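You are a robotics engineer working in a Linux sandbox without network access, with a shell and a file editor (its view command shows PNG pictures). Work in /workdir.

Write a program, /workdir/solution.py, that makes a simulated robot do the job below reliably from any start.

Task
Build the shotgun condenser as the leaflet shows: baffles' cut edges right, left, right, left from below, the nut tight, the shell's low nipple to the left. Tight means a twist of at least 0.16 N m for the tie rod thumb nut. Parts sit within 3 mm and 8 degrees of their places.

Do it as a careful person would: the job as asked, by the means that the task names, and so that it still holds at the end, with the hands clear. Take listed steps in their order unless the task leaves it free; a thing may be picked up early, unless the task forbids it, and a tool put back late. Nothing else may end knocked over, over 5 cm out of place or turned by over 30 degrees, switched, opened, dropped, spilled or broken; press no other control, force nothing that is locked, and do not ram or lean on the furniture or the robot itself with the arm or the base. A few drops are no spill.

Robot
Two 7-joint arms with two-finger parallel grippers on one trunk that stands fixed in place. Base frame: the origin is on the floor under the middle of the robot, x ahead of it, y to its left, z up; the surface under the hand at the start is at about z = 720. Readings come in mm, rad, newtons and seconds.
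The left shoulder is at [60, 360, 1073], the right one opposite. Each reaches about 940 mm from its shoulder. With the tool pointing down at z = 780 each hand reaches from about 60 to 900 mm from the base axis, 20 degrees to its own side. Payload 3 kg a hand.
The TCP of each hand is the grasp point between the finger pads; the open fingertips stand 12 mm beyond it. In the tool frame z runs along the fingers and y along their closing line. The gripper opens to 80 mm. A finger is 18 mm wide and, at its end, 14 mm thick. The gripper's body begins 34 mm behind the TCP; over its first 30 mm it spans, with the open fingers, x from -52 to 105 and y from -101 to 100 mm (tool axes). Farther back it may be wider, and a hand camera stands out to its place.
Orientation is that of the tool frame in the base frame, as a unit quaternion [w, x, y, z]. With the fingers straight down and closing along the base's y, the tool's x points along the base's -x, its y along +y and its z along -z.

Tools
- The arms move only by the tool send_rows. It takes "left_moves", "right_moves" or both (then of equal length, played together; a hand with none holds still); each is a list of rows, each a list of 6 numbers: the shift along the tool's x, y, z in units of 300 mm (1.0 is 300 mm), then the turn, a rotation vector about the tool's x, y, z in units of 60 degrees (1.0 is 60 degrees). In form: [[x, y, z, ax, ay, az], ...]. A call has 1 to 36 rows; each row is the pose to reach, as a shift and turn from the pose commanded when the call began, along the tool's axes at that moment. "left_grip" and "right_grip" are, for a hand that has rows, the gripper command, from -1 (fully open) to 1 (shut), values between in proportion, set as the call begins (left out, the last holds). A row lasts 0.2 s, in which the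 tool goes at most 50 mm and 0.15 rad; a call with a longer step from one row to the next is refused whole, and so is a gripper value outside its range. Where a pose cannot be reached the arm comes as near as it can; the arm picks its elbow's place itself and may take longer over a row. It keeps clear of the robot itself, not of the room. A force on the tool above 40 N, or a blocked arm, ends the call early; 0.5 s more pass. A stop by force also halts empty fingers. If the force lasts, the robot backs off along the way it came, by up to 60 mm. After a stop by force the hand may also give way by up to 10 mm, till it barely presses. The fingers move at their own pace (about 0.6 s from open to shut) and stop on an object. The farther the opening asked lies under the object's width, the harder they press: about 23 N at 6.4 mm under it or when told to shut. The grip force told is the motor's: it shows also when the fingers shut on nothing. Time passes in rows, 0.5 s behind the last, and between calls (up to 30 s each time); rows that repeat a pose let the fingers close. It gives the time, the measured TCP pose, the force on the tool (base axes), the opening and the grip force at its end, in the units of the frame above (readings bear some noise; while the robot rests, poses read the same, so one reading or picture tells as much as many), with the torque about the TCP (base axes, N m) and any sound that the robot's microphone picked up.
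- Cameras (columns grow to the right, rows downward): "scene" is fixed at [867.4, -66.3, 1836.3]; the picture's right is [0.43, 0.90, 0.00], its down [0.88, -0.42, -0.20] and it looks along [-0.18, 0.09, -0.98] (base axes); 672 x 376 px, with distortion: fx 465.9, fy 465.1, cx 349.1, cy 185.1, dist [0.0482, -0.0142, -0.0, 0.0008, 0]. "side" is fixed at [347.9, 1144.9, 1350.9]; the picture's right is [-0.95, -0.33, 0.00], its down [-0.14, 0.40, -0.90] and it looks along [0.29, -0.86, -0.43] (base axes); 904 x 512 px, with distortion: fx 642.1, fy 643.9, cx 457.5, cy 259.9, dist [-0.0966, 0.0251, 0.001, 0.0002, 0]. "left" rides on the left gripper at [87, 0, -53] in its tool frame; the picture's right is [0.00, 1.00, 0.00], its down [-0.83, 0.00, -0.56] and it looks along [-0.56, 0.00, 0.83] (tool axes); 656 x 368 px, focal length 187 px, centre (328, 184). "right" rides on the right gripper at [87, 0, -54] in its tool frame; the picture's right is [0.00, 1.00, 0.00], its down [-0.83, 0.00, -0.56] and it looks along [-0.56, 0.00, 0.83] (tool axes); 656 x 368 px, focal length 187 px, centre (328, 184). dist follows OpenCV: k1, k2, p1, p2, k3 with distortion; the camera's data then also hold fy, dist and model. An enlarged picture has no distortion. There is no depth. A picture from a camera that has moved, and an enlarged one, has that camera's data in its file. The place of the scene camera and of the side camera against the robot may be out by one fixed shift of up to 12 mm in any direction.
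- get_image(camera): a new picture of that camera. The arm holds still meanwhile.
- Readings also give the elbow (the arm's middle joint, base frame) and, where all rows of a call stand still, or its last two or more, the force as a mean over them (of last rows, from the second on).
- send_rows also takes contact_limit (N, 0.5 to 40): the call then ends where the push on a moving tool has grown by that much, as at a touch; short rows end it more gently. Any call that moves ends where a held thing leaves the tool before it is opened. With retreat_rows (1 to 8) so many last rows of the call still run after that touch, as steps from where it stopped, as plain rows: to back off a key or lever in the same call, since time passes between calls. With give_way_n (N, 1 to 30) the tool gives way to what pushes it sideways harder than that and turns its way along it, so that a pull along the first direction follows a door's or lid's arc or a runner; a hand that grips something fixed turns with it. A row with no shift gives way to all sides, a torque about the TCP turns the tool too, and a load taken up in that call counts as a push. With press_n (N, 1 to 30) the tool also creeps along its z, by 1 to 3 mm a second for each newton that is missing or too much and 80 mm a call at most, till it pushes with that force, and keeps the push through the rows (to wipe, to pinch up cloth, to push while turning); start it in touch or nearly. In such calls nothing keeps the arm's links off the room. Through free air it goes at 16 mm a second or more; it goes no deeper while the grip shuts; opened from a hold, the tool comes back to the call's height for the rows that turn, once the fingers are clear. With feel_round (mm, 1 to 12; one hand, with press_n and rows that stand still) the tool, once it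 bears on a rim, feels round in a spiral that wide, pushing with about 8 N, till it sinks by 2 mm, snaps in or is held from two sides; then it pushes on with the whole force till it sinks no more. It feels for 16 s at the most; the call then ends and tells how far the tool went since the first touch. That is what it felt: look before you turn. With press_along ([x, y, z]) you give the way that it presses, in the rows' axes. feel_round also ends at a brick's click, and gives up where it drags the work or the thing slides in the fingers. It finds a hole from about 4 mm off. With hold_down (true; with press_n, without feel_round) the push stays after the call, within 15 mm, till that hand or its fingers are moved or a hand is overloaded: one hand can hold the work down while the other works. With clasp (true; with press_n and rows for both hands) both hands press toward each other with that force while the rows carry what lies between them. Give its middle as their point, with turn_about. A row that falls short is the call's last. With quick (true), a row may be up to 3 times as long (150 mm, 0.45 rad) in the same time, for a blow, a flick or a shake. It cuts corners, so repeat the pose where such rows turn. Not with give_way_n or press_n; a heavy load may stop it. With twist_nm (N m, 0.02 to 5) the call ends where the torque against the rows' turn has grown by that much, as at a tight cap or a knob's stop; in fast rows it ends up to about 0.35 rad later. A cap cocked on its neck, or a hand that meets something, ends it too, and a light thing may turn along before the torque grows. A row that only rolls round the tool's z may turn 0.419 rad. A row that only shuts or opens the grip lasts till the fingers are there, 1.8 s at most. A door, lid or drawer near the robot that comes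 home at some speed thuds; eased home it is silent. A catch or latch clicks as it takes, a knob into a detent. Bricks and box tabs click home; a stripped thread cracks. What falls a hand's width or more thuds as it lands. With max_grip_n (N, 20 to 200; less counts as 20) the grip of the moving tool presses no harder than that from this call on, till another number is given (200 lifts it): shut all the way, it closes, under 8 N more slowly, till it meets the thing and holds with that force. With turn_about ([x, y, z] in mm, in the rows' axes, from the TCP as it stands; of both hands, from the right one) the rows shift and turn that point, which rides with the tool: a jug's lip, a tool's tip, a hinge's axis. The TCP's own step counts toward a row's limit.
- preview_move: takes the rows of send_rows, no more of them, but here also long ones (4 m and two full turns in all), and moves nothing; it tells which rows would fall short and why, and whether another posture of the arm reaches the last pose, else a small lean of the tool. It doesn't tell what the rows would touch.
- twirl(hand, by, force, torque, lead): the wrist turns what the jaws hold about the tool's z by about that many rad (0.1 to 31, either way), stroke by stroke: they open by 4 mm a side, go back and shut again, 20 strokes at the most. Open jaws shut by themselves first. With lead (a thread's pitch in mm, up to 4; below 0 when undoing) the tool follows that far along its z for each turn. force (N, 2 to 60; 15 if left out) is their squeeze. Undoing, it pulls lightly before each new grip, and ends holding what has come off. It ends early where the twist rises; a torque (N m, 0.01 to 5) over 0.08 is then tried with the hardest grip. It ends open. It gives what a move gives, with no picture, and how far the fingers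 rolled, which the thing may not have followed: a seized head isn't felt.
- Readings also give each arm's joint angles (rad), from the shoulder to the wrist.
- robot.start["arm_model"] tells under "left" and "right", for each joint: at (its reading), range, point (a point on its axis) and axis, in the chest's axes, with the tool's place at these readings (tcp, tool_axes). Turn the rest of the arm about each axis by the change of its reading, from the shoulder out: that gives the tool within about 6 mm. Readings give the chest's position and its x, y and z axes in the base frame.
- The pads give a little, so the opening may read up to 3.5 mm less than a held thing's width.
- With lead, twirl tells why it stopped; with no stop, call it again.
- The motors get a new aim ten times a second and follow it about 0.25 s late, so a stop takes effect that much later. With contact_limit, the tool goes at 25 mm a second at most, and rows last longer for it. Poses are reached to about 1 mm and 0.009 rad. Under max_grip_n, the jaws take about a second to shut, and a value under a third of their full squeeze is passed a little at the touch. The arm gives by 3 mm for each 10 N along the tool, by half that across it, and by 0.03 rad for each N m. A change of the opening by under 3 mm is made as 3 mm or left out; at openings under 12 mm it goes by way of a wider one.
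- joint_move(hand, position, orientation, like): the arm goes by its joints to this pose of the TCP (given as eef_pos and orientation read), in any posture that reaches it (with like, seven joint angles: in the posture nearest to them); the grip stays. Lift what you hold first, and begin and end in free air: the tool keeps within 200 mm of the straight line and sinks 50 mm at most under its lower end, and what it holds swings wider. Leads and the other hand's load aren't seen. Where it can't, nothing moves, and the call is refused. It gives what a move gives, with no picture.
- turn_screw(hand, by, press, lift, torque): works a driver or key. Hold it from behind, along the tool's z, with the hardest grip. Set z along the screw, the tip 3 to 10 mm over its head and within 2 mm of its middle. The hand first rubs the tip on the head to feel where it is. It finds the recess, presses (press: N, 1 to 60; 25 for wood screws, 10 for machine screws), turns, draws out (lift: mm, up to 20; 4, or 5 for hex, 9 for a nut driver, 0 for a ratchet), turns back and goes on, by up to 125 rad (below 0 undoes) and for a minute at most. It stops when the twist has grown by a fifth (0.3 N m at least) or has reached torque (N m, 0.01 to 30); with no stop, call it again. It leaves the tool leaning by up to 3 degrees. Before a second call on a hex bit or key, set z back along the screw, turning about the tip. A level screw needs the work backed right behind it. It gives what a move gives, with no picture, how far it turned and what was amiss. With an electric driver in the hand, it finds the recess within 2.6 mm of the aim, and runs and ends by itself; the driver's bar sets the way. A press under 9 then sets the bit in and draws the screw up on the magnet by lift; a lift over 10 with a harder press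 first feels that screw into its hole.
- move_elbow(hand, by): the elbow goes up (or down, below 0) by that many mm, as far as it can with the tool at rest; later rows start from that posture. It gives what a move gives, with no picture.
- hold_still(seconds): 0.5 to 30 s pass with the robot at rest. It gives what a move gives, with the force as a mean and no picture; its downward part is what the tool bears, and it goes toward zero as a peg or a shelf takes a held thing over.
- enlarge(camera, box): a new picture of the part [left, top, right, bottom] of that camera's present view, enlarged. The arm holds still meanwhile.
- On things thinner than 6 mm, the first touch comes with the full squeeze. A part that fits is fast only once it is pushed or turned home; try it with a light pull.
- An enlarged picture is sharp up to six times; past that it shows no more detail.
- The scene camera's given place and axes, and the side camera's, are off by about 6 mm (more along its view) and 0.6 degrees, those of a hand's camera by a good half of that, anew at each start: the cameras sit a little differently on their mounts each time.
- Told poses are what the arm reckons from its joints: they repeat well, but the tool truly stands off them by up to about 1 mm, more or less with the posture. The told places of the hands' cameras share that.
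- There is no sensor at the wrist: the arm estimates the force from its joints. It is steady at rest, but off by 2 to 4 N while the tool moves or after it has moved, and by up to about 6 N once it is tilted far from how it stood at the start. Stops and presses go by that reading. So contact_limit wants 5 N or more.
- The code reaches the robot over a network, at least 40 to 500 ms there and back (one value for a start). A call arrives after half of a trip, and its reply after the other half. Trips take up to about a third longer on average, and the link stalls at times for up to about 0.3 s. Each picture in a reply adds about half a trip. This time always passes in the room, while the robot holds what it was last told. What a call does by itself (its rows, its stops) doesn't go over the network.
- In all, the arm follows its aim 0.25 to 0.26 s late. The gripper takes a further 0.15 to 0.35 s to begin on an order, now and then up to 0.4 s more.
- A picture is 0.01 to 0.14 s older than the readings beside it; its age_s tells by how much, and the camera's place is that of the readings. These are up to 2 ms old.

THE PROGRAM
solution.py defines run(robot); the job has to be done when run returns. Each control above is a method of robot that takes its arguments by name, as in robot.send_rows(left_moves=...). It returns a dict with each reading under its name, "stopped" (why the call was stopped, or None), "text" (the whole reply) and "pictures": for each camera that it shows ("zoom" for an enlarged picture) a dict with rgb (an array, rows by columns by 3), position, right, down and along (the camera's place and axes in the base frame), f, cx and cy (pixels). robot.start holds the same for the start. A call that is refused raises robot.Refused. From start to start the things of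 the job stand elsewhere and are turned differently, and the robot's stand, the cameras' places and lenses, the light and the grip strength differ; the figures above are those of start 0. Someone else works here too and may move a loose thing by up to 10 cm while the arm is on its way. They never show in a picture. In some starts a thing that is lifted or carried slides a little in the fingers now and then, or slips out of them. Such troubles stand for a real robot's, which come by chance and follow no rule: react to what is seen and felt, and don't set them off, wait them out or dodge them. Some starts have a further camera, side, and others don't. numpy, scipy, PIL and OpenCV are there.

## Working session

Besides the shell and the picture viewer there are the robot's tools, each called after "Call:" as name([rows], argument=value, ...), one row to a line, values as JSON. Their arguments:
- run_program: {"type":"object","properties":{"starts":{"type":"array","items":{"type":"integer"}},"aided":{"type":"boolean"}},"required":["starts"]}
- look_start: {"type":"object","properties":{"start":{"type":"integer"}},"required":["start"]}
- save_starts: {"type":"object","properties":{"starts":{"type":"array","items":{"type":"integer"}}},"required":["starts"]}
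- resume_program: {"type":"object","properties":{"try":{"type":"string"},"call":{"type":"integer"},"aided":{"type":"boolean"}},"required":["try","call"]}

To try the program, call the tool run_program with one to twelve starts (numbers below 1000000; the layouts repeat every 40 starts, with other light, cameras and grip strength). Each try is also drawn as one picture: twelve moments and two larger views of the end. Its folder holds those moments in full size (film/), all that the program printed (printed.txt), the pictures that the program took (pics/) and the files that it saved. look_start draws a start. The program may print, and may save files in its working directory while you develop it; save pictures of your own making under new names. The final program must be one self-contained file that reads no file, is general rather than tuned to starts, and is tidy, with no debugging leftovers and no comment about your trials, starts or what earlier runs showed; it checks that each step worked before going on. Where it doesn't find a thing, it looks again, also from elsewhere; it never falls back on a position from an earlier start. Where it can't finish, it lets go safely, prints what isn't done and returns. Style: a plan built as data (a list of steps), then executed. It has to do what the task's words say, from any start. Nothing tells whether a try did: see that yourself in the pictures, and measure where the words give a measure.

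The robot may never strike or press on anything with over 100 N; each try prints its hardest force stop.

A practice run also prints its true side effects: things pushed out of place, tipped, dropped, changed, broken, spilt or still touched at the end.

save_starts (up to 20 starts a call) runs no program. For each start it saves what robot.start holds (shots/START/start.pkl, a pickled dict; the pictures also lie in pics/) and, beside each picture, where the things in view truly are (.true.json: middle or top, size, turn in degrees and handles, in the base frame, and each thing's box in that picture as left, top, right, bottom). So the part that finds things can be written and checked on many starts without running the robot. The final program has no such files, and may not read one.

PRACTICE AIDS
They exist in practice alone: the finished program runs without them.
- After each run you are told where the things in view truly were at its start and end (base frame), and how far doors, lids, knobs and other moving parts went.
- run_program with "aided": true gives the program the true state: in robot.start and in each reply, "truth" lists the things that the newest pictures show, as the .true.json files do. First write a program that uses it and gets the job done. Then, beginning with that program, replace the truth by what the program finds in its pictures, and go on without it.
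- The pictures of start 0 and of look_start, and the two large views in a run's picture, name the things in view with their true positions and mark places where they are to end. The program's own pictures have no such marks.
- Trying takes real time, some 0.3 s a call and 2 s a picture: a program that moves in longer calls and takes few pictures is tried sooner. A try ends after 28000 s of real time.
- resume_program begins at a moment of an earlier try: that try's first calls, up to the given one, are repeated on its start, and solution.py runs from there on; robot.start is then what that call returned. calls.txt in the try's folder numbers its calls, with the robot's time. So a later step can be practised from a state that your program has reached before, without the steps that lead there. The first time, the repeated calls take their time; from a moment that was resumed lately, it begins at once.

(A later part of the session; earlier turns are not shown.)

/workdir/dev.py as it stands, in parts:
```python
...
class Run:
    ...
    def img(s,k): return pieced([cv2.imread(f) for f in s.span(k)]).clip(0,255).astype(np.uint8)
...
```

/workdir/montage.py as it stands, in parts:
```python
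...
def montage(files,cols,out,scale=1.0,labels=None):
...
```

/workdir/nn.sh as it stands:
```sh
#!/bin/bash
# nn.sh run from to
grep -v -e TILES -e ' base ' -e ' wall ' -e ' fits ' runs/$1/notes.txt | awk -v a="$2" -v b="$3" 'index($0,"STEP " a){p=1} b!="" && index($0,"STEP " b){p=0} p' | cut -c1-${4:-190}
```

```bash
cd /workdir && for d in runs/01[0-4]_start*; do inj=$(grep -c INJECT $d/notes.txt); echo "$d inj=$inj slips: $(grep -i 'left the tool' $d/printed.txt | cut -d: -f1 | cut -d, -f1 | tr '\n' ';') || $(tail -1 $d/printed.txt | cut -c1-50)"; done
```

```text
runs/010_start2 inj=0 slips:  || Not done: spacer 2, baffle 2, cut edge left, space
runs/010_start3 inj=0 slips:  || Not done: tube 2, tube 3, tube 4, spacer 1, baffle
runs/011_start0 inj=0 slips: tube 1; ||        [  0.,   0.,   0.,   1.]])), period=0, flip
runs/011_start2 inj=0 slips:  || Not done: shell, cone
runs/011_start3 inj=0 slips:  || Done.
runs/012_start0 inj=0 slips: thumb nut; || Not done: thumb nut, shell, cone
runs/012_start1 inj=0 slips: baffle 4; || Done.
runs/012_start10 inj=0 slips:  || Done.
runs/012_start16 inj=0 slips:  || Refused: row 1 steps farther than a row can; nothi
runs/012_start17 inj=0 slips:  || Not done: spacer 2, baffle 2, cut edge left, space
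runs/012_start19 inj=0 slips:  || Refused: row 1 steps farther than a row can; nothi
runs/012_start21 inj=0 slips:  || Not done: baffle 2, cut edge left, spacer 3, baffl
runs/012_start23 inj=0 slips: tube 1; || Not done: baffle 4, cut edge left, spacer 5, tube 
runs/012_start4 inj=0 slips:  || Not done: baffle 4, cut edge left, spacer 5, tube 
runs/012_start5 inj=0 slips:  || Not done: baffle 2, cut edge left, spacer 3, baffl
runs/012_start6 inj=0 slips: tube 3; || Not done: baffle 1, cut edge right, spacer 2, baff
runs/012_start7 inj=0 slips:  || Not done: baffle 1, cut edge right, spacer 2, baff
runs/013_start0 inj=0 slips: spacer 5;spacer 5; || Done.
runs/013_start1 inj=0 slips: spacer 3;shell; || Done.
runs/013_start10 inj=0 slips: thumb nut on the rod;shell;shell;shell;shell; || Done.
runs/013_start16 inj=0 slips: tube 1;spacer 4;cone; || Not done: cone
runs/013_start2 inj=3 slips:  || Not done: tube 4, spacer 1, baffle 1, cut edge rig
runs/013_start23 inj=0 slips: spacer 2;spacer 5; || Done.
runs/013_start3 inj=2 slips:  || Not done: spacer 5, tube sheet, thumb nut on the r
runs/013_start4 inj=0 slips: tube 1;baffle 4;cone; || Done.
runs/013_start5 inj=0 slips:  || Done.
runs/013_start6 inj=4 slips:  || Not done: baffle 4, cut edge left, spacer 5, tube 
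runs/013_start7 inj=1 slips:  || Not done: tube 4, spacer 1, baffle 1, cut edge rig
runs/013_start8 inj=1 slips:  || Not done: tube 4, spacer 1, baffle 1, cut edge rig
runs/014_start11 inj=0 slips:  || Done.
runs/014_start12 inj=0 slips:  || Done.
runs/014_start13 inj=0 slips:  || Done.
runs/014_start14 inj=0 slips: baffle 2; || Not done: spacer 5, tube sheet, thumb nut on the r
runs/014_start2 inj=4 slips:  || Not done: tube 4, spacer 1, baffle 1, cut edge rig
runs/014_start3 inj=2 slips:  || Not done: tube 3, tube 4, spacer 1, baffle 1, cut 
runs/014_start56 inj=0 slips: baffle 1; || Done.
runs/014_start57 inj=0 slips:  || Done.
runs/014_start6 inj=5 slips:  || Not done: tube sheet, thumb nut on the rod, thumb 
runs/014_start7 inj=7 slips:  || Not done: tube sheet, thumb nut on the rod, thumb 
runs/014_start8 inj=3 slips:  || Done.
runs/014_start9 inj=0 slips:  || Done.
```

```bash
cd /workdir && cat montage.py && python3 - <<'E'
from dev import *
ims=[];lab=[]
for s,ks in ((2,(1110,1340)),(3,(192,383)),(6,(279,477)),(7,(587,594))):
    r=Run(f'runs/014_start{s}')
    for k in ks: ims.append(r.img(k)); lab.append(f'{s} {k}')
montage(ims,2,'v/a.png',labels=lab)
E
```

```text
import sys,cv2,numpy as np
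def montage(files,cols,out,scale=1.0,labels=None):
    ims=[cv2.imread(f) if isinstance(f,str) else f for f in files]
    h=max(i.shape[0] for i in ims); w=max(i.shape[1] for i in ims)
    rows=(len(ims)+cols-1)//cols
    M=np.zeros((rows*h,cols*w,3),np.uint8)
    for k,i in enumerate(ims):
        r,c=divmod(k,cols); M[r*h:r*h+i.shape[0],c*w:c*w+i.shape[1]]=i
        if labels: cv2.putText(M,str(labels[k]),(c*w+4,r*h+18),0,0.6,(0,0,255),2)
    if scale!=1: M=cv2.resize(M,None,fx=scale,fy=scale,interpolation=cv2.INTER_AREA if scale<1 else cv2.INTER_CUBIC)
    cv2.imwrite(out,M)
```

View /workdir/v/a.png

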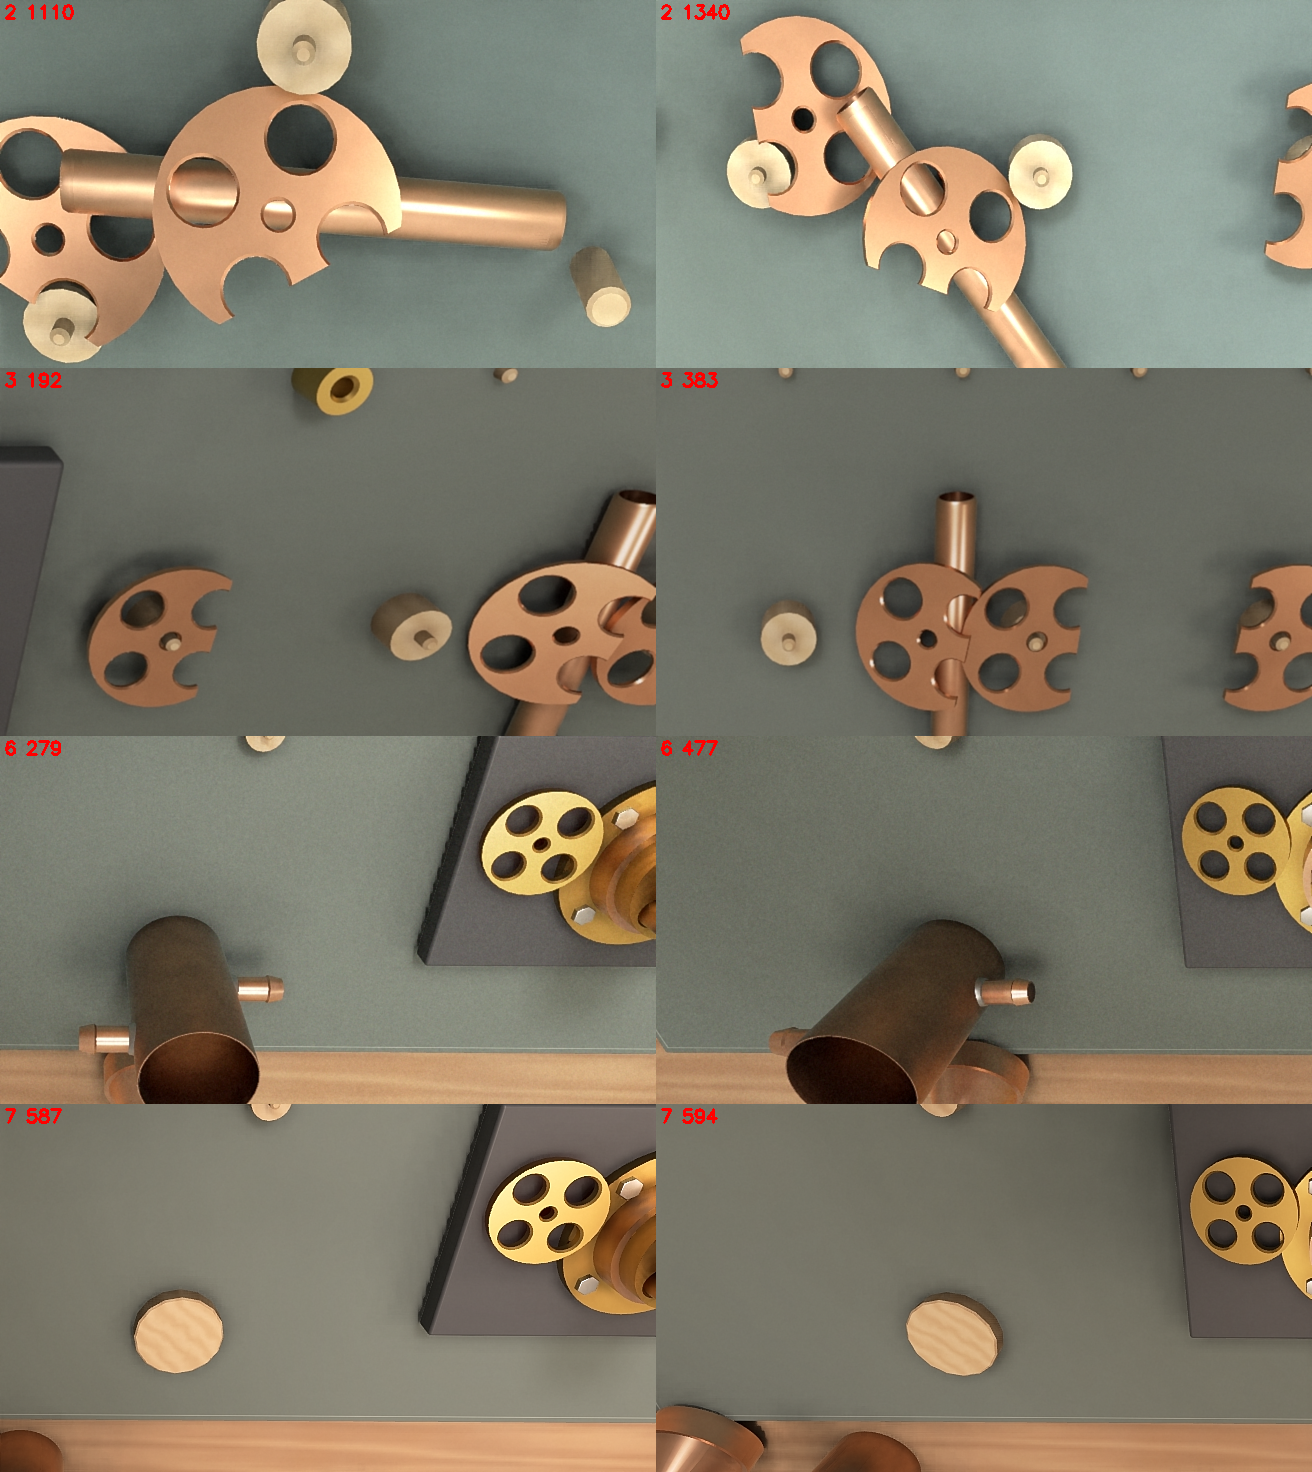

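```bash
cd /workdir && for s in 7 6; do echo == $s; grep -E "STEP|MISHAP|INJECT|SHORT|choose| AT |replan|SHOVE" runs/014_start$s/notes.txt | awk '/STEP spacer 1/{p=1} /STEP tube sheet/{p=0} p' | cut -c1-200 | grep -v -E "seat 0$" ; done
```

```text
== 7
 436.7 c213 p105 STEP spacer 1
 453.8 c215 p105 SHORT [-79.7 213.2 62.0 46.6 173.9 -0.0] [-79.9 215.6 59.8 -46.6 -173.8 -0.1] 0 [0.112, 0.592, 0.391, 2.098, -0.428, 0.534, 0.297]
 462.0 c220 p106 INJECT row 9 of 19
 462.0 c220 p106 MISHAP injected drop
 462.0 c220 p106 AT [-28.00 151.00 95.00] low 88
 527.8 c262 p129 STEP baffle 1, cut edge right
 540.7 c264 p130 MISHAP the baffle is no longer where it was
 594.7 c280 p138 INJECT row 17 of 22
 594.7 c280 p138 MISHAP injected drop
 594.7 c280 p138 AT [0.00 72.00 166.00] low 165
 655.4 c308 p147 STEP spacer 2
 678.7 c314 p148 INJECT row 11 of 24
 678.7 c314 p148 MISHAP injected drop
 678.7 c314 p148 AT [-21.00 217.00 47.00] low 40
 747.8 c351 p169 STEP baffle 2, cut edge left
 755.2 c353 p170 MISHAP the baffle is no longer where it was
 859.9 c391 p192 STEP spacer 3
 891.3 c411 p197 STEP baffle 3, cut edge right
 928.4 c435 p203 STEP spacer 4
 956.8 c455 p208 STEP baffle 4, cut edge left
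 956.8 c455 p208 choose 15.8 left [48.8 115.2 0.4 -0.0 -0.0 -79.8] pick [-75.00 0.00 -0.00] hold [0.40 -5.20 13.00] 0 open 51.32 GRAB
1022.2 c478 p221 choose 28.86 left [-124.6 228.8 -0.2 -0.2 0.2 -34.2] pick [-30.00 0.00 0.00] hold [0.40 -5.30 14.90] 0 open 51.12 GRAB
1041.3 c482 p223 choose 28.01 left [-125.0 229.1 -0.1 -0.2 0.2 -34.2] pick [-30.00 0.00 0.00] hold [0.40 -5.30 14.90] 0 open 51.13 GRAB
1053.1 c484 p224 MISHAP the pictures of the baffle do not agree
1063.6 c487 p225 choose 29.36 left [-125.0 228.5 -0.2 -0.2 0.2 -34.2] pick [-30.00 0.00 -0.00] hold [0.40 -5.30 14.90] 0 open 51.13 GRAB
1075.8 c489 p226 choose 28.05 left [-123.5 231.7 -0.1 -0.2 0.2 -34.4] pick [-30.00 -0.00 -0.00] hold [0.40 -5.30 14.90] 0 open 51.2 GRAB
1086.9 c492 p226 MISHAP the fingers closed on nothing
1123.6 c507 p237 choose 29.32 left [-124.3 229.1 -0.4 0.0 -0.0 -33.7] pick [-30.00 -0.00 0.00] hold [0.30 -5.40 15.00] 0 open 50.95 GRAB
1142.7 c511 p239 choose 29.93 left [-124.1 229.2 -0.4 0.0 -0.0 -33.7] pick [-30.00 0.00 -0.00] hold [0.40 -5.40 15.00] 0 open 50.96 GRAB
1154.7 c513 p240 MISHAP the pictures of the baffle do not agree
1164.6 c516 p241 choose 18.97 left [-124.6 228.9 -0.1 0.0 -0.0 -33.8] pick [-30.00 -0.00 -0.00] hold [0.40 -5.30 13.00] 0 open 50.97 GRAB
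1206.6 c532 p245 STEP spacer 5
== 6
 460.4 c232 p112 STEP spacer 1
 489.6 c248 p116 STEP baffle 1, cut edge right
 496.5 c250 p117 MISHAP the baffle is no longer where it was
 516.4 c255 p119 MISHAP the baffle is no longer where it was
 607.8 c289 p135 STEP spacer 2
 620.0 c290 p135 SHORT [-107.7 390.1 62.0 0.0 180.0 0.0] [-109.9 391.7 63.6 0.6 -179.8 -0.2] 0 [0.305, 0.37, -0.321, 2.48, 0.363, 0.333, -0.33]
 640.1 c309 p140 STEP baffle 2, cut edge left
 668.6 c327 p144 STEP spacer 3
 696.3 c343 p148 STEP baffle 3, cut edge right
 726.8 c362 p152 STEP spacer 4
 742.1 c368 p153 INJECT row 4 of 23
 742.1 c368 p153 MISHAP injected drop
 742.1 c368 p153 AT [-112.00 281.00 37.00] low 30
 806.2 c404 p173 STEP baffle 4, cut edge left
1018.1 c467 p223 SHORT [-254.8 -456.8 314.7 0.1 -180.0 -0.5] [-252.5 -457.1 312.3 -0.4 179.8 0.3] 0 [0.166, -0.716, -0.421, 2.738, -0.309, 1.091, -0.017]
1137.0 c508 p253 MISHAP no baffle is to be seen
1207.3 c534 p261 STEP spacer 5
1227.8 c540 p262 SHORT [0.0 0.0 182.5 0.0 180.0 0.0] [1.7 -0.9 180.0 -0.2 179.8 0.5] 0 [0.412, 0.574, 0.164, 1.681, -0.119, 0.895, 0.632]
```

```bash
cd /workdir && ./nn.sh 014_start7 "baffle 4" "spacer 5" 210; echo; ./nn.sh 014_start6 "baffle 4" "spacer 5" 210 | head -30;  ./nn.sh 014_start6 "baffle 4" "spacer 5" 210 | tail -22
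```

```text
 956.8 c455 p208 STEP baffle 4, cut edge left
 956.8 c455 p208 choose 15.8 left [48.8 115.2 0.4 -0.0 -0.0 -79.8] pick [-75.00 0.00 -0.00] hold [0.40 -5.20 13.00] 0 open 51.32 GRAB
 966.2 c457 p209 confirm baffle 0.84 [48.8 115.2 0.4 -0.0 -0.0 -79.8] -> [49.8 113.6 0.3 -0.0 -0.0 -79.8]
 971.0 c458 p209 TOLD send_rows ["stopped in row 10 (left hand): the force on the tool changed by as much as was asked; the commanded pose now lies on the row's line, as far along as t"]
 971.0 c458 p209 STOP send_rows stopped in row 10 (left hand): the force on the tool changed by as muc
 971.0 c458 p209 floor -0.14 [-1.5, -0.1, 0.6]
 972.3 c459 p209 gap 37.6 22.0
 981.7 c461 p209 STOP send_rows stopped in row 12 (left hand): the force on the tool changed by as muc
 987.7 c465 p210 confirm baffle 0.16 [0.0 135.0 12.0 0.0 0.0 0.0] -> [-8.3 122.3 12.0 -0.0 -0.0 105.2]
 987.7 c466 p211 confirm baffle 0.12 [0.0 215.0 12.0 0.0 0.0 180.0] -> [8.8 200.5 12.0 -0.0 -0.0 175.7]
 987.7 c467 p212 confirm baffle 0.07 [0.0 295.0 12.0 0.0 0.0 -0.0] -> [-0.2 295.1 12.0 -0.0 0.0 3.5]
 987.7 c468 p213 confirm baffle 0.16 [0.0 375.0 12.0 0.0 0.0 180.0] -> [-10.6 385.7 12.0 0.0 0.0 74.4]
 987.7 c470 p215 leads baffle [0] [(0.98, [-125, 230, 1]), (0.97, [-125, 230, 3]), (0.97, [-125, 230, 1]), (0.74, [-125, 230, 1])]
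 987.7 c471 p216 confirm baffle 0.99 [-124.9 229.9 0.1 -0.0 -0.0 -34.1] -> [-124.8 230.0 0.1 -0.0 -0.0 -34.3]
 987.7 c472 p217 confirm baffle 0.99 [-125.2 229.9 1.3 -0.2 0.2 -34.1] -> [-124.8 230.0 0.2 -0.2 0.2 -34.3]
 987.7 c473 p218 confirm baffle 0.99 [-124.9 229.8 0.1 -0.0 -0.0 -33.8] -> [-124.8 230.0 0.1 -0.0 -0.0 -34.2]
 987.7 c474 p219 confirm baffle 0.99 [-125.0 229.8 0.0 -0.0 0.0 55.6] -> [-124.8 230.0 0.1 -0.0 -0.0 -34.3]
 987.7 c474 p219 leads baffle [] []
1013.9 c476 p220 confirm baffle 0.97 [-124.8 230.0 0.2 -0.2 0.2 -34.3] -> [-124.4 231.3 0.2 -0.2 0.2 -34.3]
1013.9 c476 p220 choose 75.06 left [-124.4 231.3 0.2 -0.2 0.2 -34.3] pick [-139.00 0.00 -0.00] hold [0.00 0.00 12.90] 0 open 61.7 drop [-105.00 -0.00 0.00] [0.00 0.00 125.00] seat 0
1022.2 c478 p221 confirm baffle 0.93 [-124.4 231.3 0.2 -0.2 0.2 -34.3] -> [-124.6 228.8 -0.2 -0.2 0.2 -34.2]
1022.2 c478 p221 choose 28.86 left [-124.6 228.8 -0.2 -0.2 0.2 -34.2] pick [-30.00 0.00 0.00] hold [0.40 -5.30 14.90] 0 open 51.12 GRAB
1032.9 c480 p222 confirm baffle 0.9 [-124.6 228.8 -0.2 -0.2 0.2 -34.2] -> [-123.7 231.3 0.2 -0.2 0.2 -34.4]
1032.9 c480 p222 choose 74.54 left [-123.7 231.3 0.2 -0.2 0.2 -34.4] pick [-139.00 0.00 -0.00] hold [0.00 0.00 12.90] 0 open 61.7 drop [-105.00 -0.00 0.00] [0.00 0.00 125.00] seat 0
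1041.3 c482 p223 confirm baffle 0.91 [-123.7 231.3 0.2 -0.2 0.2 -34.4] -> [-125.0 229.1 -0.1 -0.2 0.2 -34.2]
1041.3 c482 p223 choose 28.01 left [-125.0 229.1 -0.1 -0.2 0.2 -34.2] pick [-30.00 0.00 0.00] hold [0.40 -5.30 14.90] 0 open 51.13 GRAB
1053.1 c484 p224 confirm baffle 0.91 [-125.0 229.1 -0.1 -0.2 0.2 -34.2] -> [-123.7 231.3 0.2 -0.2 0.2 -34.4]
1053.1 c484 p224 choose 74.88 left [-123.7 231.3 0.2 -0.2 0.2 -34.4] pick [-139.00 0.00 -0.00] hold [0.00 0.00 12.90] 0 open 61.7 drop [-105.00 -0.00 0.00] [0.00 0.00 125.00] seat 0
1053.1 c484 p224 MISHAP the pictures of the baffle do not agree
1057.1 c485 p224 choose 74.88 left [-123.7 231.3 0.2 -0.2 0.2 -34.4] pick [-139.00 0.00 -0.00] hold [0.00 0.00 12.90] 0 open 61.7 drop [-105.00 -0.00 0.00] [0.00 0.00 125.00] seat 0
1063.6 c487 p225 confirm baffle 0.93 [-123.7 231.3 0.2 -0.2 0.2 -34.4] -> [-125.0 228.5 -0.2 -0.2 0.2 -34.2]
1063.6 c487 p225 choose 29.36 left [-125.0 228.5 -0.2 -0.2 0.2 -34.2] pick [-30.00 0.00 -0.00] hold [0.40 -5.30 14.90] 0 open 51.13 GRAB
1075.8 c489 p226 confirm baffle 0.9 [-125.0 228.5 -0.2 -0.2 0.2 -34.2] -> [-123.5 231.7 -0.1 -0.2 0.2 -34.4]
1075.8 c489 p226 choose 28.05 left [-123.5 231.7 -0.1 -0.2 0.2 -34.4] pick [-30.00 -0.00 -0.00] hold [0.40 -5.30 14.90] 0 open 51.2 GRAB
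1085.6 c491 p226 gap 0.0 17.4
1086.9 c492 p226 MISHAP the fingers closed on nothing
1091.0 c495 p227 confirm baffle 0.18 [0.0 135.0 12.0 0.0 0.0 0.0] -> [-10.3 121.7 12.0 0.0 -0.0 107.1]
1091.0 c496 p228 confirm baffle 0.13 [0.0 215.0 12.0 0.0 0.0 180.0] -> [-11.3 200.8 12.0 0.0 0.0 -176.6]
1091.0 c497 p229 confirm baffle 0.06 [0.0 295.0 12.0 0.0 0.0 -0.0] -> [-2.4 294.4 16.0 0.0 0.0 3.8]
1091.0 c498 p230 confirm baffle 0.15 [0.0 375.0 12.0 0.0 0.0 180.0] -> [-9.8 386.7 12.0 -0.0 0.0 71.2]
1091.0 c500 p232 leads baffle [0] [(0.98, [-124, 230, 1]), (0.97, [-124, 230, 1]), (0.67, [-124, 230, 1])]
1091.0 c501 p233 confirm baffle 0.98 [-124.4 230.5 0.0 -0.0 -0.0 -33.6] -> [-124.3 230.6 0.1 -0.0 -0.0 -33.8]
1091.0 c502 p234 confirm baffle 0.98 [-124.5 230.4 0.0 -0.0 -0.0 -33.5] -> [-124.3 230.6 0.1 -0.0 -0.0 -33.8]
1091.0 c503 p235 confirm baffle 0.98 [-124.4 230.5 0.0 -0.0 0.0 146.4] -> [-124.3 230.6 0.1 -0.0 -0.0 -33.8]
1091.0 c503 p235 leads baffle [] []
1115.3 c505 p236 confirm baffle 0.97 [-124.3 230.6 0.1 -0.0 -0.0 -33.8] -> [-124.4 231.1 0.2 -0.0 -0.0 -33.9]
1115.3 c505 p236 choose 73.55 left [-124.4 231.1 0.2 -0.0 -0.0 -33.9] pick [-139.00 -0.00 0.00] hold [0.00 0.00 12.90] 0 open 61.7 drop [-105.00 -0.00 0.00] [0.00 0.00 125.00] seat 0
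1123.6 c507 p237 confirm baffle 0.93 [-124.4 231.1 0.2 -0.0 -0.0 -33.9] -> [-124.3 229.1 -0.4 0.0 -0.0 -33.7]
1123.6 c507 p237 choose 29.32 left [-124.3 229.1 -0.4 0.0 -0.0 -33.7] pick [-30.00 -0.00 0.00] hold [0.30 -5.40 15.00] 0 open 50.95 GRAB
1134.8 c509 p238 confirm baffle 0.9 [-124.3 229.1 -0.4 0.0 -0.0 -33.7] -> [-123.3 231.1 -0.0 0.0 -0.0 -33.9]
1134.8 c509 p238 choose 75.88 left [-123.3 231.1 -0.0 0.0 -0.0 -33.9] pick [-139.00 -0.00 0.00] hold [0.00 0.00 12.90] 0 open 61.7 drop [-105.00 -0.00 0.00] [0.00 0.00 125.00] seat 0
1142.7 c511 p239 confirm baffle 0.93 [-123.3 231.1 -0.0 0.0 -0.0 -33.9] -> [-124.1 229.2 -0.4 0.0 -0.0 -33.7]
1142.7 c511 p239 choose 29.93 left [-124.1 229.2 -0.4 0.0 -0.0 -33.7] pick [-30.00 0.00 -0.00] hold [0.40 -5.40 15.00] 0 open 50.96 GRAB
1154.7 c513 p240 confirm baffle 0.91 [-124.1 229.2 -0.4 0.0 -0.0 -33.7] -> [-122.8 231.5 -0.1 0.0 -0.0 -33.9]
1154.7 c513 p240 choose 76.62 left [-122.8 231.5 -0.1 0.0 -0.0 -33.9] pick [-139.00 -0.00 -0.00] hold [0.00 0.00 12.90] 0 open 61.7 drop [-105.00 -0.00 0.00] [0.00 0.00 125.00] seat 0
1154.7 c513 p240 MISHAP the pictures of the baffle do not agree
1158.5 c514 p240 choose 76.62 left [-122.8 231.5 -0.1 0.0 -0.0 -33.9] pick [-139.00 -0.00 -0.00] hold [0.00 0.00 12.90] 0 open 61.7 drop [-105.00 -0.00 0.00] [0.00 0.00 125.00] seat 0
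1164.6 c516 p241 confirm baffle 0.93 [-122.8 231.5 -0.1 0.0 -0.0 -33.9] -> [-124.6 228.9 -0.1 0.0 -0.0 -33.8]
1164.6 c516 p241 choose 18.97 left [-124.6 228.9 -0.1 0.0 -0.0 -33.8] pick [-30.00 -0.00 -0.00] hold [0.40 -5.30 13.00] 0 open 50.97 GRAB
1175.7 c518 p242 confirm baffle 0.9 [-124.6 228.9 -0.1 0.0 -0.0 -33.8] -> [-123.2 231.7 0.0 0.0 -0.0 -33.9]
1175.7 c518 p242 choose 75.19 left [-123.2 231.7 0.0 0.0 -0.0 -33.9] pick [-139.00 -0.00 -0.00] hold [0.00 0.00 12.90] 0 open 61.7 drop [-105.00 -0.00 0.00] [0.00 0.00 125.00] seat 0
1184.0 c520 p243 confirm baffle 0.93 [-123.2 231.7 0.0 0.0 -0.0 -33.9] -> [-124.6 228.9 -0.0 0.0 -0.0 -33.8]
1184.0 c520 p243 choose 76.01 left [-124.6 228.9 -0.0 0.0 -0.0 -33.8] pick [-139.00 -0.00 -0.00] hold [0.00 0.00 12.90] 0 open 61.7 drop [-105.00 -0.00 0.00] [0.00 0.00 125.00] seat 0
1190.1 c521 p243 STOP send_rows stopped in row 10 (left hand): the force on the tool changed by as muc
1190.1 c521 p243 floor -0.61 [-1.2, -1.0, 1.6]
1191.9 c522 p243 gap 48.8 21.3
1191.9 c522 p243 convey [42, 42, 52, 52, 52, 55, 55, 104, 123, 172, 178, 178, 178]
1197.3 c526 p244 twist 0.9 0.32
1197.3 c526 p244 miss [0.20 1.21 7.64] [0.83 -0.17 -1.16]
1203.3 c527 p244 lowered 0.0 [-0.4, -0.5, 0.0]
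1206.6 c532 p245 seat 0.78[0.2 -0.6 -0.5 0.2 -0.1 0.1] 0.66[0.1 0.2 -0.9 -2.9 -3.5 1.3]

 806.2 c404 p173 STEP baffle 4, cut edge left
 809.7 c406 p174 confirm baffle 0.17 [0.0 135.0 12.0 0.0 0.0 0.0] -> [-5.3 121.3 6.0 0.0 -0.0 95.8]
 809.7 c407 p175 confirm baffle 0.15 [0.0 295.0 12.0 0.0 0.0 -0.0] -> [-9.7 307.5 12.0 0.0 0.0 90.7]
 809.7 c408 p176 confirm baffle 0.15 [0.0 375.0 12.0 0.0 0.0 180.0] -> [-1.8 394.3 -0.0 -0.0 -0.0 80.1]
 809.7 c412 p180 leads baffle [0] [(0.88, [2, 215, 13]), (0.61, [0, 215, 17]), (0.49, [5, 218, 1])]
 809.7 c413 p181 confirm baffle 0.91 [4.7 218.1 -0.0 0.0 0.0 171.5] -> [4.6 215.4 6.1 0.0 0.0 -175.5]
 809.7 c413 p181 leads baffle [] []
 838.3 c415 p182 confirm baffle 0.93 [4.6 215.4 6.1 0.0 0.0 -175.5] -> [1.3 215.1 11.9 -0.0 0.0 -175.2]
 841.1 c417 p183 confirm baffle 0.1 [0.0 135.0 12.0 0.0 0.0 0.0] -> [2.7 137.8 12.0 -0.0 -0.0 2.3]
 841.1 c418 p184 confirm baffle 0.07 [0.0 295.0 12.0 0.0 0.0 -0.0] -> [0.1 298.4 16.0 -0.0 -0.0 0.6]
 841.1 c419 p185 confirm baffle 0.11 [0.0 375.0 12.0 0.0 0.0 180.0] -> [5.8 362.7 -0.0 -0.0 0.0 149.6]
 841.1 c423 p189 leads baffle [0] [(0.89, [5, 211, 7]), (0.62, [6, 207, 4]), (0.39, [47, 71, 1])]
 841.1 c424 p190 confirm baffle 0.85 [4.8 210.9 6.0 0.0 -0.0 -173.9] -> [2.8 215.4 12.1 0.0 -0.0 -175.3]
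 841.1 c425 p191 confirm baffle 0.88 [6.3 207.4 2.5 -1.6 -2.7 -87.3] -> [2.8 215.3 12.1 0.0 -0.0 -175.3]
 841.1 c425 p191 leads baffle [] []
 878.5 c427 p192 confirm baffle 0.12 [0.0 135.0 12.0 0.0 0.0 0.0] -> [-0.7 135.6 16.0 0.0 0.0 -0.9]
 878.5 c428 p193 confirm baffle 0.09 [0.0 295.0 12.0 0.0 0.0 -0.0] -> [-0.5 293.1 12.0 0.0 0.0 3.1]
 878.5 c429 p194 confirm baffle 0.13 [0.0 375.0 12.0 0.0 0.0 180.0] -> [-1.6 371.2 12.0 0.0 0.0 -178.6]
 878.5 c433 p198 leads baffle [0] [(0.85, [3, 220, 7]), (0.4, [-1, 219, 1])]
 878.5 c434 p199 confirm baffle 0.81 [3.5 219.7 6.1 0.0 0.0 -174.8] -> [0.0 214.6 12.1 0.0 0.0 -175.1]
 878.5 c435 p200 confirm baffle 0.82 [-1.2 218.7 -0.0 -0.0 -0.0 -118.4] -> [0.1 214.7 12.0 0.0 0.0 -175.1]
 878.5 c435 p200 leads baffle [] []
 911.3 c437 p201 confirm baffle 0.11 [0.0 135.0 12.0 0.0 0.0 0.0] -> [5.4 141.9 6.0 -0.0 0.0 2.1]
 911.3 c439 p203 leads baffle [0] []
 911.3 c439 p203 leads baffle [] []
 923.9 c442 p205 leads baffle [0] []
 923.9 c442 p205 leads baffle [] []
 934.5 c446 p208 leads baffle [0] []
 934.5 c446 p208 leads baffle [] []
 949.1 c451 p211 leads baffle [0] []
1108.1 c495 p243 leads baffle [0] []
1108.1 c495 p243 leads baffle [] []
1122.8 c500 p246 leads baffle [0] []
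1122.8 c500 p246 leads baffle [] []
1137.0 c507 p252 leads baffle [0] [(0.51, [61, -227, 1]), (0.42, [-62, -199, 1]), (0.41, [-60, -211, 13]), (0.39, [-66, -208, 13]), (0.38, [-37, -78, 1])]
1137.0 c508 p253 confirm baffle 0.25 [-62.1 -199.0 -0.0 0.0 0.0 -49.5] -> [-58.0 -195.8 0.0 -0.0 -0.0 -93.3]
1137.0 c508 p253 leads baffle [] []
1137.0 c508 p253 MISHAP no baffle is to be seen
1165.6 c512 p254 confirm baffle 0.16 [0.0 135.0 12.0 0.0 0.0 0.0] -> [-8.5 122.3 12.0 -0.0 0.0 95.3]
1165.6 c513 p255 confirm baffle 0.98 [0.0 215.0 12.0 0.0 0.0 180.0] -> [1.9 214.9 12.2 0.0 0.0 -175.2]
1165.6 c514 p256 confirm baffle 0.12 [0.0 295.0 12.0 0.0 0.0 -0.0] -> [10.9 282.3 12.0 -0.0 -0.0 -178.8]
1165.6 c515 p257 confirm baffle 0.14 [0.0 375.0 12.0 0.0 0.0 180.0] -> [-9.1 386.8 12.0 0.0 -0.0 75.9]
1165.6 c515 p257 choose 14.48 left [1.9 214.9 12.2 0.0 0.0 -175.2] pick [80.00 0.00 -0.00] hold [0.00 0.00 5.00] 0 open 61.7 drop [-105.00 -0.00 0.00] [0.00 0.00 125.00] seat 0
1182.3 c517 p258 confirm baffle 0.98 [1.9 214.9 12.2 0.0 0.0 -175.2] -> [1.1 215.4 11.3 -0.0 0.0 -175.2]
1187.3 c519 p258 gap 48.6 39.8
1187.3 c519 p258 convey [48, 48, 51, 51, 51, 51, 52, 52, 123, 128, 133, 141, 142, 144, 144, 144, 144, 161, 167, 168, 170, 177, 177, 177, 177, 177, 177, 177]
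1196.2 c524 p259 twist 0.89 -0.33
1196.2 c524 p259 miss [-0.39 -1.22 13.93] [0.74 0.40 -0.28]
1199.0 c528 p260 twist 0.91 0.37
1199.0 c528 p260 miss [0.55 -0.23 -0.24] [0.01 0.14 -0.31]
1204.6 c529 p260 lowered 0.0 [-0.2, -0.5, -0.6]
1207.3 c534 p261 seat 0.73[0.1 -0.2 -0.3 -0.4 0.2 0.4] 0.73[0.1 -0.2 -0.3 -0.4 0.2 0.4]
```

```bash
cd /workdir && ./nn.sh 014_start6 "baffle 1" "spacer 2" 180 | head -24;  ./nn.sh 014_start6 "tube 1" "spacer 1" 180 | grep -E "STEP|INJECT|AT|MISHAP|choose"; grep -E "SHORT|MISHAP|choose|INJECT| AT " runs/014_start2/notes.txt | cut -c1-220 | head -30
```

```text
 489.6 c248 p116 STEP baffle 1, cut edge right
 489.6 c248 p116 choose 5.37 left [1.2 215.1 12.1 -0.0 -0.0 180.0] pick [-90.00 -0.00 0.00] hold [0.00 0.00 5.00] 0 open 61.7 drop [-90.00 -0.00 0.00] [0.00 0.00 125.00] seat 0
 496.5 c250 p117 confirm baffle 0.36 [1.2 215.1 12.1 -0.0 -0.0 180.0] -> [-0.9 213.8 6.2 0.0 0.0 -178.5]
 496.5 c250 p117 MISHAP the baffle is no longer where it was
 506.3 c253 p118 confirm baffle 0.71 [0.0 215.0 12.0 0.0 0.0 180.0] -> [0.9 216.1 16.0 0.0 -0.0 -172.5]
 506.3 c253 p118 choose 5.07 left [0.9 216.1 16.0 0.0 -0.0 -172.5] pick [-83.00 0.00 0.00] hold [0.00 0.00 5.00] 0 open 61.7 drop [-90.00 -0.00 0.00] [0.00 0.00 125.00] seat 0
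 516.4 c255 p119 confirm baffle 0.37 [0.9 216.1 16.0 0.0 -0.0 -172.5] -> [-0.8 218.1 15.8 0.0 -0.0 -172.2]
 516.4 c255 p119 MISHAP the baffle is no longer where it was
 524.9 c259 p121 leads baffle [0] [(0.89, [2, 215, 13]), (0.83, [1, 216, 17])]
 524.9 c259 p121 leads baffle [] []
 537.8 c262 p123 leads baffle [0] [(0.97, [3, 211, 11]), (0.97, [3, 211, 11]), (0.58, [2, 212, 7]), (0.46, [0, 210, 1]), (0.43, [47, 71, 1]), (0.43, [2, 137, 13])]
 537.8 c263 p124 confirm baffle 0.92 [3.3 210.8 10.2 14.9 -34.5 -172.4] -> [2.2 215.8 16.2 15.1 -34.3 -171.6]
 537.8 c264 p125 confirm baffle 0.91 [3.3 210.8 10.2 14.9 -34.5 -172.4] -> [2.2 215.7 16.2 15.1 -34.3 -171.6]
 537.8 c265 p126 confirm baffle 0.46 [2.1 212.4 6.0 -0.0 0.0 178.8] -> [2.5 212.1 6.0 0.0 -0.0 -178.4]
 537.8 c266 p127 confirm baffle 0.44 [0.2 210.2 -0.0 0.0 -0.0 150.6] -> [2.5 212.1 6.0 0.0 -0.0 -178.3]
 537.8 c266 p127 leads baffle [] []
 559.1 c271 p131 leads baffle [0] [(0.7, [1, 217, 17])]
 559.1 c271 p131 leads baffle [] []
 559.1 c271 p131 choose 5.99 left [1.3 375.3 12.1 0.0 0.0 -179.9] pick [-90.00 -0.00 0.00] hold [0.00 0.00 5.00] 0 open 61.7 drop [-90.00 -0.00 0.00] [0.00 0.00 125.00] seat 0
 586.0 c273 p132 confirm baffle 0.82 [1.3 375.3 12.1 0.0 0.0 -179.9] -> [-0.1 375.5 12.3 0.0 0.0 -180.0]
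 591.1 c275 p132 gap 48.6 39.2
 591.1 c275 p132 convey [46, 48, 48, 48, 48, 48, 48, 48, 48, 48, 119, 162, 177, 177, 177]
 596.6 c279 p133 twist 0.88 0.04
 596.6 c279 p133 miss [-0.55 0.95 15.83] [-0.40 0.28 -0.06]
 165.9 c74 p52 STEP tube 1
 165.9 c74 p52 choose 8.69 left [81.3 180.1 -0.0 0.0 -0.0 -0.0] pick [-15.00 -0.00 0.00] hold [0.00 0.00 101.00] 0 open 24.7 drop [-120.00 -0.00 0.00] [11.00 11.00 36.00] seat 0
 192.6 c80 p53 INJECT row 5 of 25
 192.6 c80 p53 MISHAP injected drop
 192.6 c80 p53 AT [67.00 180.00 98.00] low 47
 196.7 c84 p54 choose 8.7 left [80.6 179.5 -0.0 0.0 -0.0 0.0] pick [-15.00 -0.00 0.00] hold [0.00 0.00 101.00] 0 open 24.7 drop [-120.00 -0.00 0.00] [11.00 11.00 36.00] seat 0
 232.7 c108 p60 STEP tube 2
 232.7 c108 p60 choose 13.63 left [81.8 360.5 -0.1 -0.0 -0.0 0.0] pick [0.00 0.00 -0.00] hold [0.00 0.00 101.00] 0 open 24.7 drop [-60.00 -0.00 0.00] [11.00 -11.00 36.00] seat 0
 258.8 c114 p61 INJECT row 8 of 25
 258.8 c114 p61 MISHAP injected drop
 258.8 c114 p61 AT [36.00 303.00 99.00] low 48
 314.5 c142 p82 choose 13.81 left [81.7 240.1 -0.1 0.0 0.0 -0.0] pick [-15.00 -0.00 0.00] hold [0.00 0.00 101.00] 0 open 24.7 drop [-60.00 -0.00 0.00] [11.00 -11.00 36.00] seat 0
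 351.9 c162 p87 STEP tube 3
 351.9 c162 p87 choose 7.84 left [81.6 300.2 -0.1 0.0 0.0 -0.0] pick [-0.00 -0.00 0.00] hold [0.00 0.00 101.00] 0 open 24.7 drop [30.00 -0.00 0.00] [-11.00 -11.00 36.00] seat 0
 369.0 c168 p88 INJECT row 18 of 23
 369.0 c168 p88 MISHAP injected drop
 369.0 c168 p88 AT [1.00 60.00 205.00] low 154
 392.7 c184 p100 choose 78.86 left [61.5 365.9 8.0 -104.8 38.9 102.8] pick [-41.00 -34.00 -0.00] hold [-10.90 -0.00 97.90] 55 open 24.7 drop [0.00 55.00 -0.00] [-11.00 -11.00 36.00
 428.3 c208 p106 STEP tube 4
 428.3 c208 p106 choose 115.7 left [63.5 111.8 6.0 -84.9 57.7 84.9] pick [-68.00 -28.00 -0.00] hold [-11.00 -0.00 96.60] 62 open 24.7 drop [-60.00 62.00 0.00] [-11.00 11.00 42.00] 
  80.7 c58 p39 choose 8.64 left [79.2 360.4 -0.2 0.0 -0.0 0.0] pick [0.00 0.00 0.00] hold [0.00 0.00 101.00] 0 open 24.7 drop [-120.00 -0.00 0.00] [11.00 11.00 36.00] seat 0
 113.1 c64 p40 INJECT row 10 of 28
 113.1 c64 p40 MISHAP injected drop
 113.1 c64 p40 AT [33.00 273.00 98.00] low 47
 147.1 c79 p51 choose -6.21 left [79.3 240.5 -0.2 0.0 -0.0 -0.0] pick [-15.00 0.00 0.00] hold [0.00 0.00 101.00] 0 open 24.7 drop [-120.00 -0.00 0.00] [11.00 11.00 36.00] seat 0
 189.9 c96 p55 SHORT [10.6 11.1 162.5 -155.7 -89.7 -0.3] [9.9 10.2 159.5 -155.8 -89.7 -0.2] 0 [-0.117, 0.651, 0.77, 1.847, -0.583, 0.888, -1.164]
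 189.9 c99 p56 choose -0.13 left [79.2 300.4 -0.2 0.0 -0.0 -0.0] pick [-0.00 0.00 0.00] hold [0.00 0.00 101.00] 0 open 24.7 drop [-60.00 -0.00 0.00] [11.00 -11.00 36.00] seat 0
 220.4 c105 p57 INJECT row 15 of 23
 220.4 c105 p57 MISHAP injected drop
 220.4 c105 p57 AT [20.00 88.00 149.00] low 97
 248.2 c117 p65 choose -0.13 left [30.2 151.3 -0.1 -0.0 -0.0 -0.0] pick [-15.00 0.00 -0.00] hold [0.00 0.00 101.00] 0 open 24.7 drop [-60.00 -0.00 0.00] [11.00 -11.00 36.00] seat 0
 288.7 c134 p69 SHORT [11.1 -12.0 162.2 90.1 155.8 0.4] [11.4 -11.8 159.2 90.1 155.7 0.3] 0 [0.03, 0.634, 0.641, 1.798, -0.485, 0.873, -0.152]
 288.7 c137 p70 choose 7.77 left [79.3 180.3 -0.2 0.0 -0.0 -0.0] pick [-15.00 0.00 0.00] hold [0.00 0.00 101.00] 0 open 24.7 drop [30.00 -0.00 0.00] [-11.00 -11.00 36.00] seat 0
 306.8 c143 p71 INJECT row 8 of 19
 306.8 c143 p71 MISHAP injected drop
 306.8 c143 p71 AT [25.00 126.00 98.00] low 47
 311.8 c148 p73 choose 7.78 left [63.5 181.8 0.0 -0.0 0.0 0.0] pick [-15.00 0.00 -0.00] hold [0.00 0.00 101.00] 0 open 24.7 drop [30.00 -0.00 0.00] [-11.00 -11.00 36.00] seat 0
 348.1 c168 p78 choose 133.81 left [58.8 223.1 6.2 -64.9 72.0 64.9] pick [84.00 -28.00 -0.00] hold [-9.80 0.00 98.80] 62 open 24.7 drop [-60.00 62.00 -0.00] [45.00 135.00 0.00] upright 0
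 371.1 c174 p79 INJECT row 16 of 35
 371.1 c174 p79 MISHAP injected drop
 371.1 c174 p79 AT [15.00 258.00 104.00] low 74
 543.5 c241 p137 choose 117.87 left [-19.3 242.7 9.9 -28.9 88.8 27.9] pick [36.00 -22.00 -0.00] hold [-10.80 0.00 95.10] 70 open 24.7 drop [30.00 70.00 -0.00] [-125.00 230.00 0.00] upright 0
 553.7 c243 p138 MISHAP the tube is no longer where it was
 708.3 c299 p188 choose 119.01 left [-19.1 242.7 9.6 -28.9 88.6 27.9] pick [36.00 -22.00 -0.00] hold [-10.80 0.00 95.10] 70 open 24.7 drop [30.00 70.00 0.00] [-125.00 230.00 0.00] upright 0
 720.3 c301 p189 MISHAP the tube is no longer where it was
1232.2 c473 p339 SHORT [-206.2 -454.6 316.8 0.1 179.8 -0.1] [-204.5 -456.1 314.5 -0.5 179.5 0.3] 0 [0.017, -0.688, -0.286, 2.747, -0.202, 1.065, -0.115]
1411.8 c533 p388 MISHAP no tube is to be seen
1947.3 c720 p550 MISHAP no tube is to be seen
2236.1 c834 p648 SHORT [-60.0 240.0 260.0 0.0 180.0 0.0] [-62.4 241.1 263.1 0.6 -179.8 -0.5] 0 [0.883, 0.792, 0.056, 1.073, -0.031, 1.274, 0.925]
2428.4 c920 p721 MISHAP no tube is to be seen
```

```bash
cd /workdir && cat ed.py && cat > t22.py <<'E'
"""collect confirm cases from notes -> cases.pkl"""
import re,glob,pickle,numpy as np
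out=[]
for d in sorted(glob.glob('runs/014_start*')):
    for l in open(d+'/notes.txt'):
        m=re.match(r'\s*[\d.]+ c\d+ p(\d+) confirm ([a-z ]+) ([-\d.]+) \[(.*?)\] -> \[(.*?)\]',l)
        if m: out.append((d,int(m[1]),m[2],float(m[3]),np.array(m[4].split(),float),np.array(m[5].split(),float)))
pickle.dump(out,open('cases.pkl','wb'))
import collections
for kind in sorted({c[2] for c in out}):
    s=np.array([c[3] for c in out if c[2]==kind]); print(kind,len(s),np.histogram(s,bins=[-1,.3,.4,.5,.55,.62,.7,.75,.8,.9,1.01])[0])
E
python3 t22.py
```

```text
def sub(path, old, new, count=1):
    path='src/'+path if not path.startswith('src/') else path
    t=open(path).read()
    assert old in t, (path, old)
    open(path,'w').write(t.replace(old,new,count))
def between(path, a, b, new):
    path='src/'+path if not path.startswith('src/') else path
    t=open(path).read()
    i=t.index(a); j=t.index(b,i) if b else len(t)
    open(path,'w').write(t[:i]+new+t[j:])
baffle 217 [ 48   7   5   2   4   0   2   9  35 105]
cone 43 [10  7  1  0  0  0  5  6 11  3]
shell 34 [ 0  1  1  0  1  4  9 10  8  0]
spacer 239 [ 5  7 42 13 18  5  0  1 49 99]
thumb nut 19 [ 0  0  0  0  0  0  0  1 18  0]
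tube 2079 [659 479 486 117 129  45  21  17  89  37]
tube sheet 98 [68  4  4  0  1  0  0  0  0 21]
```

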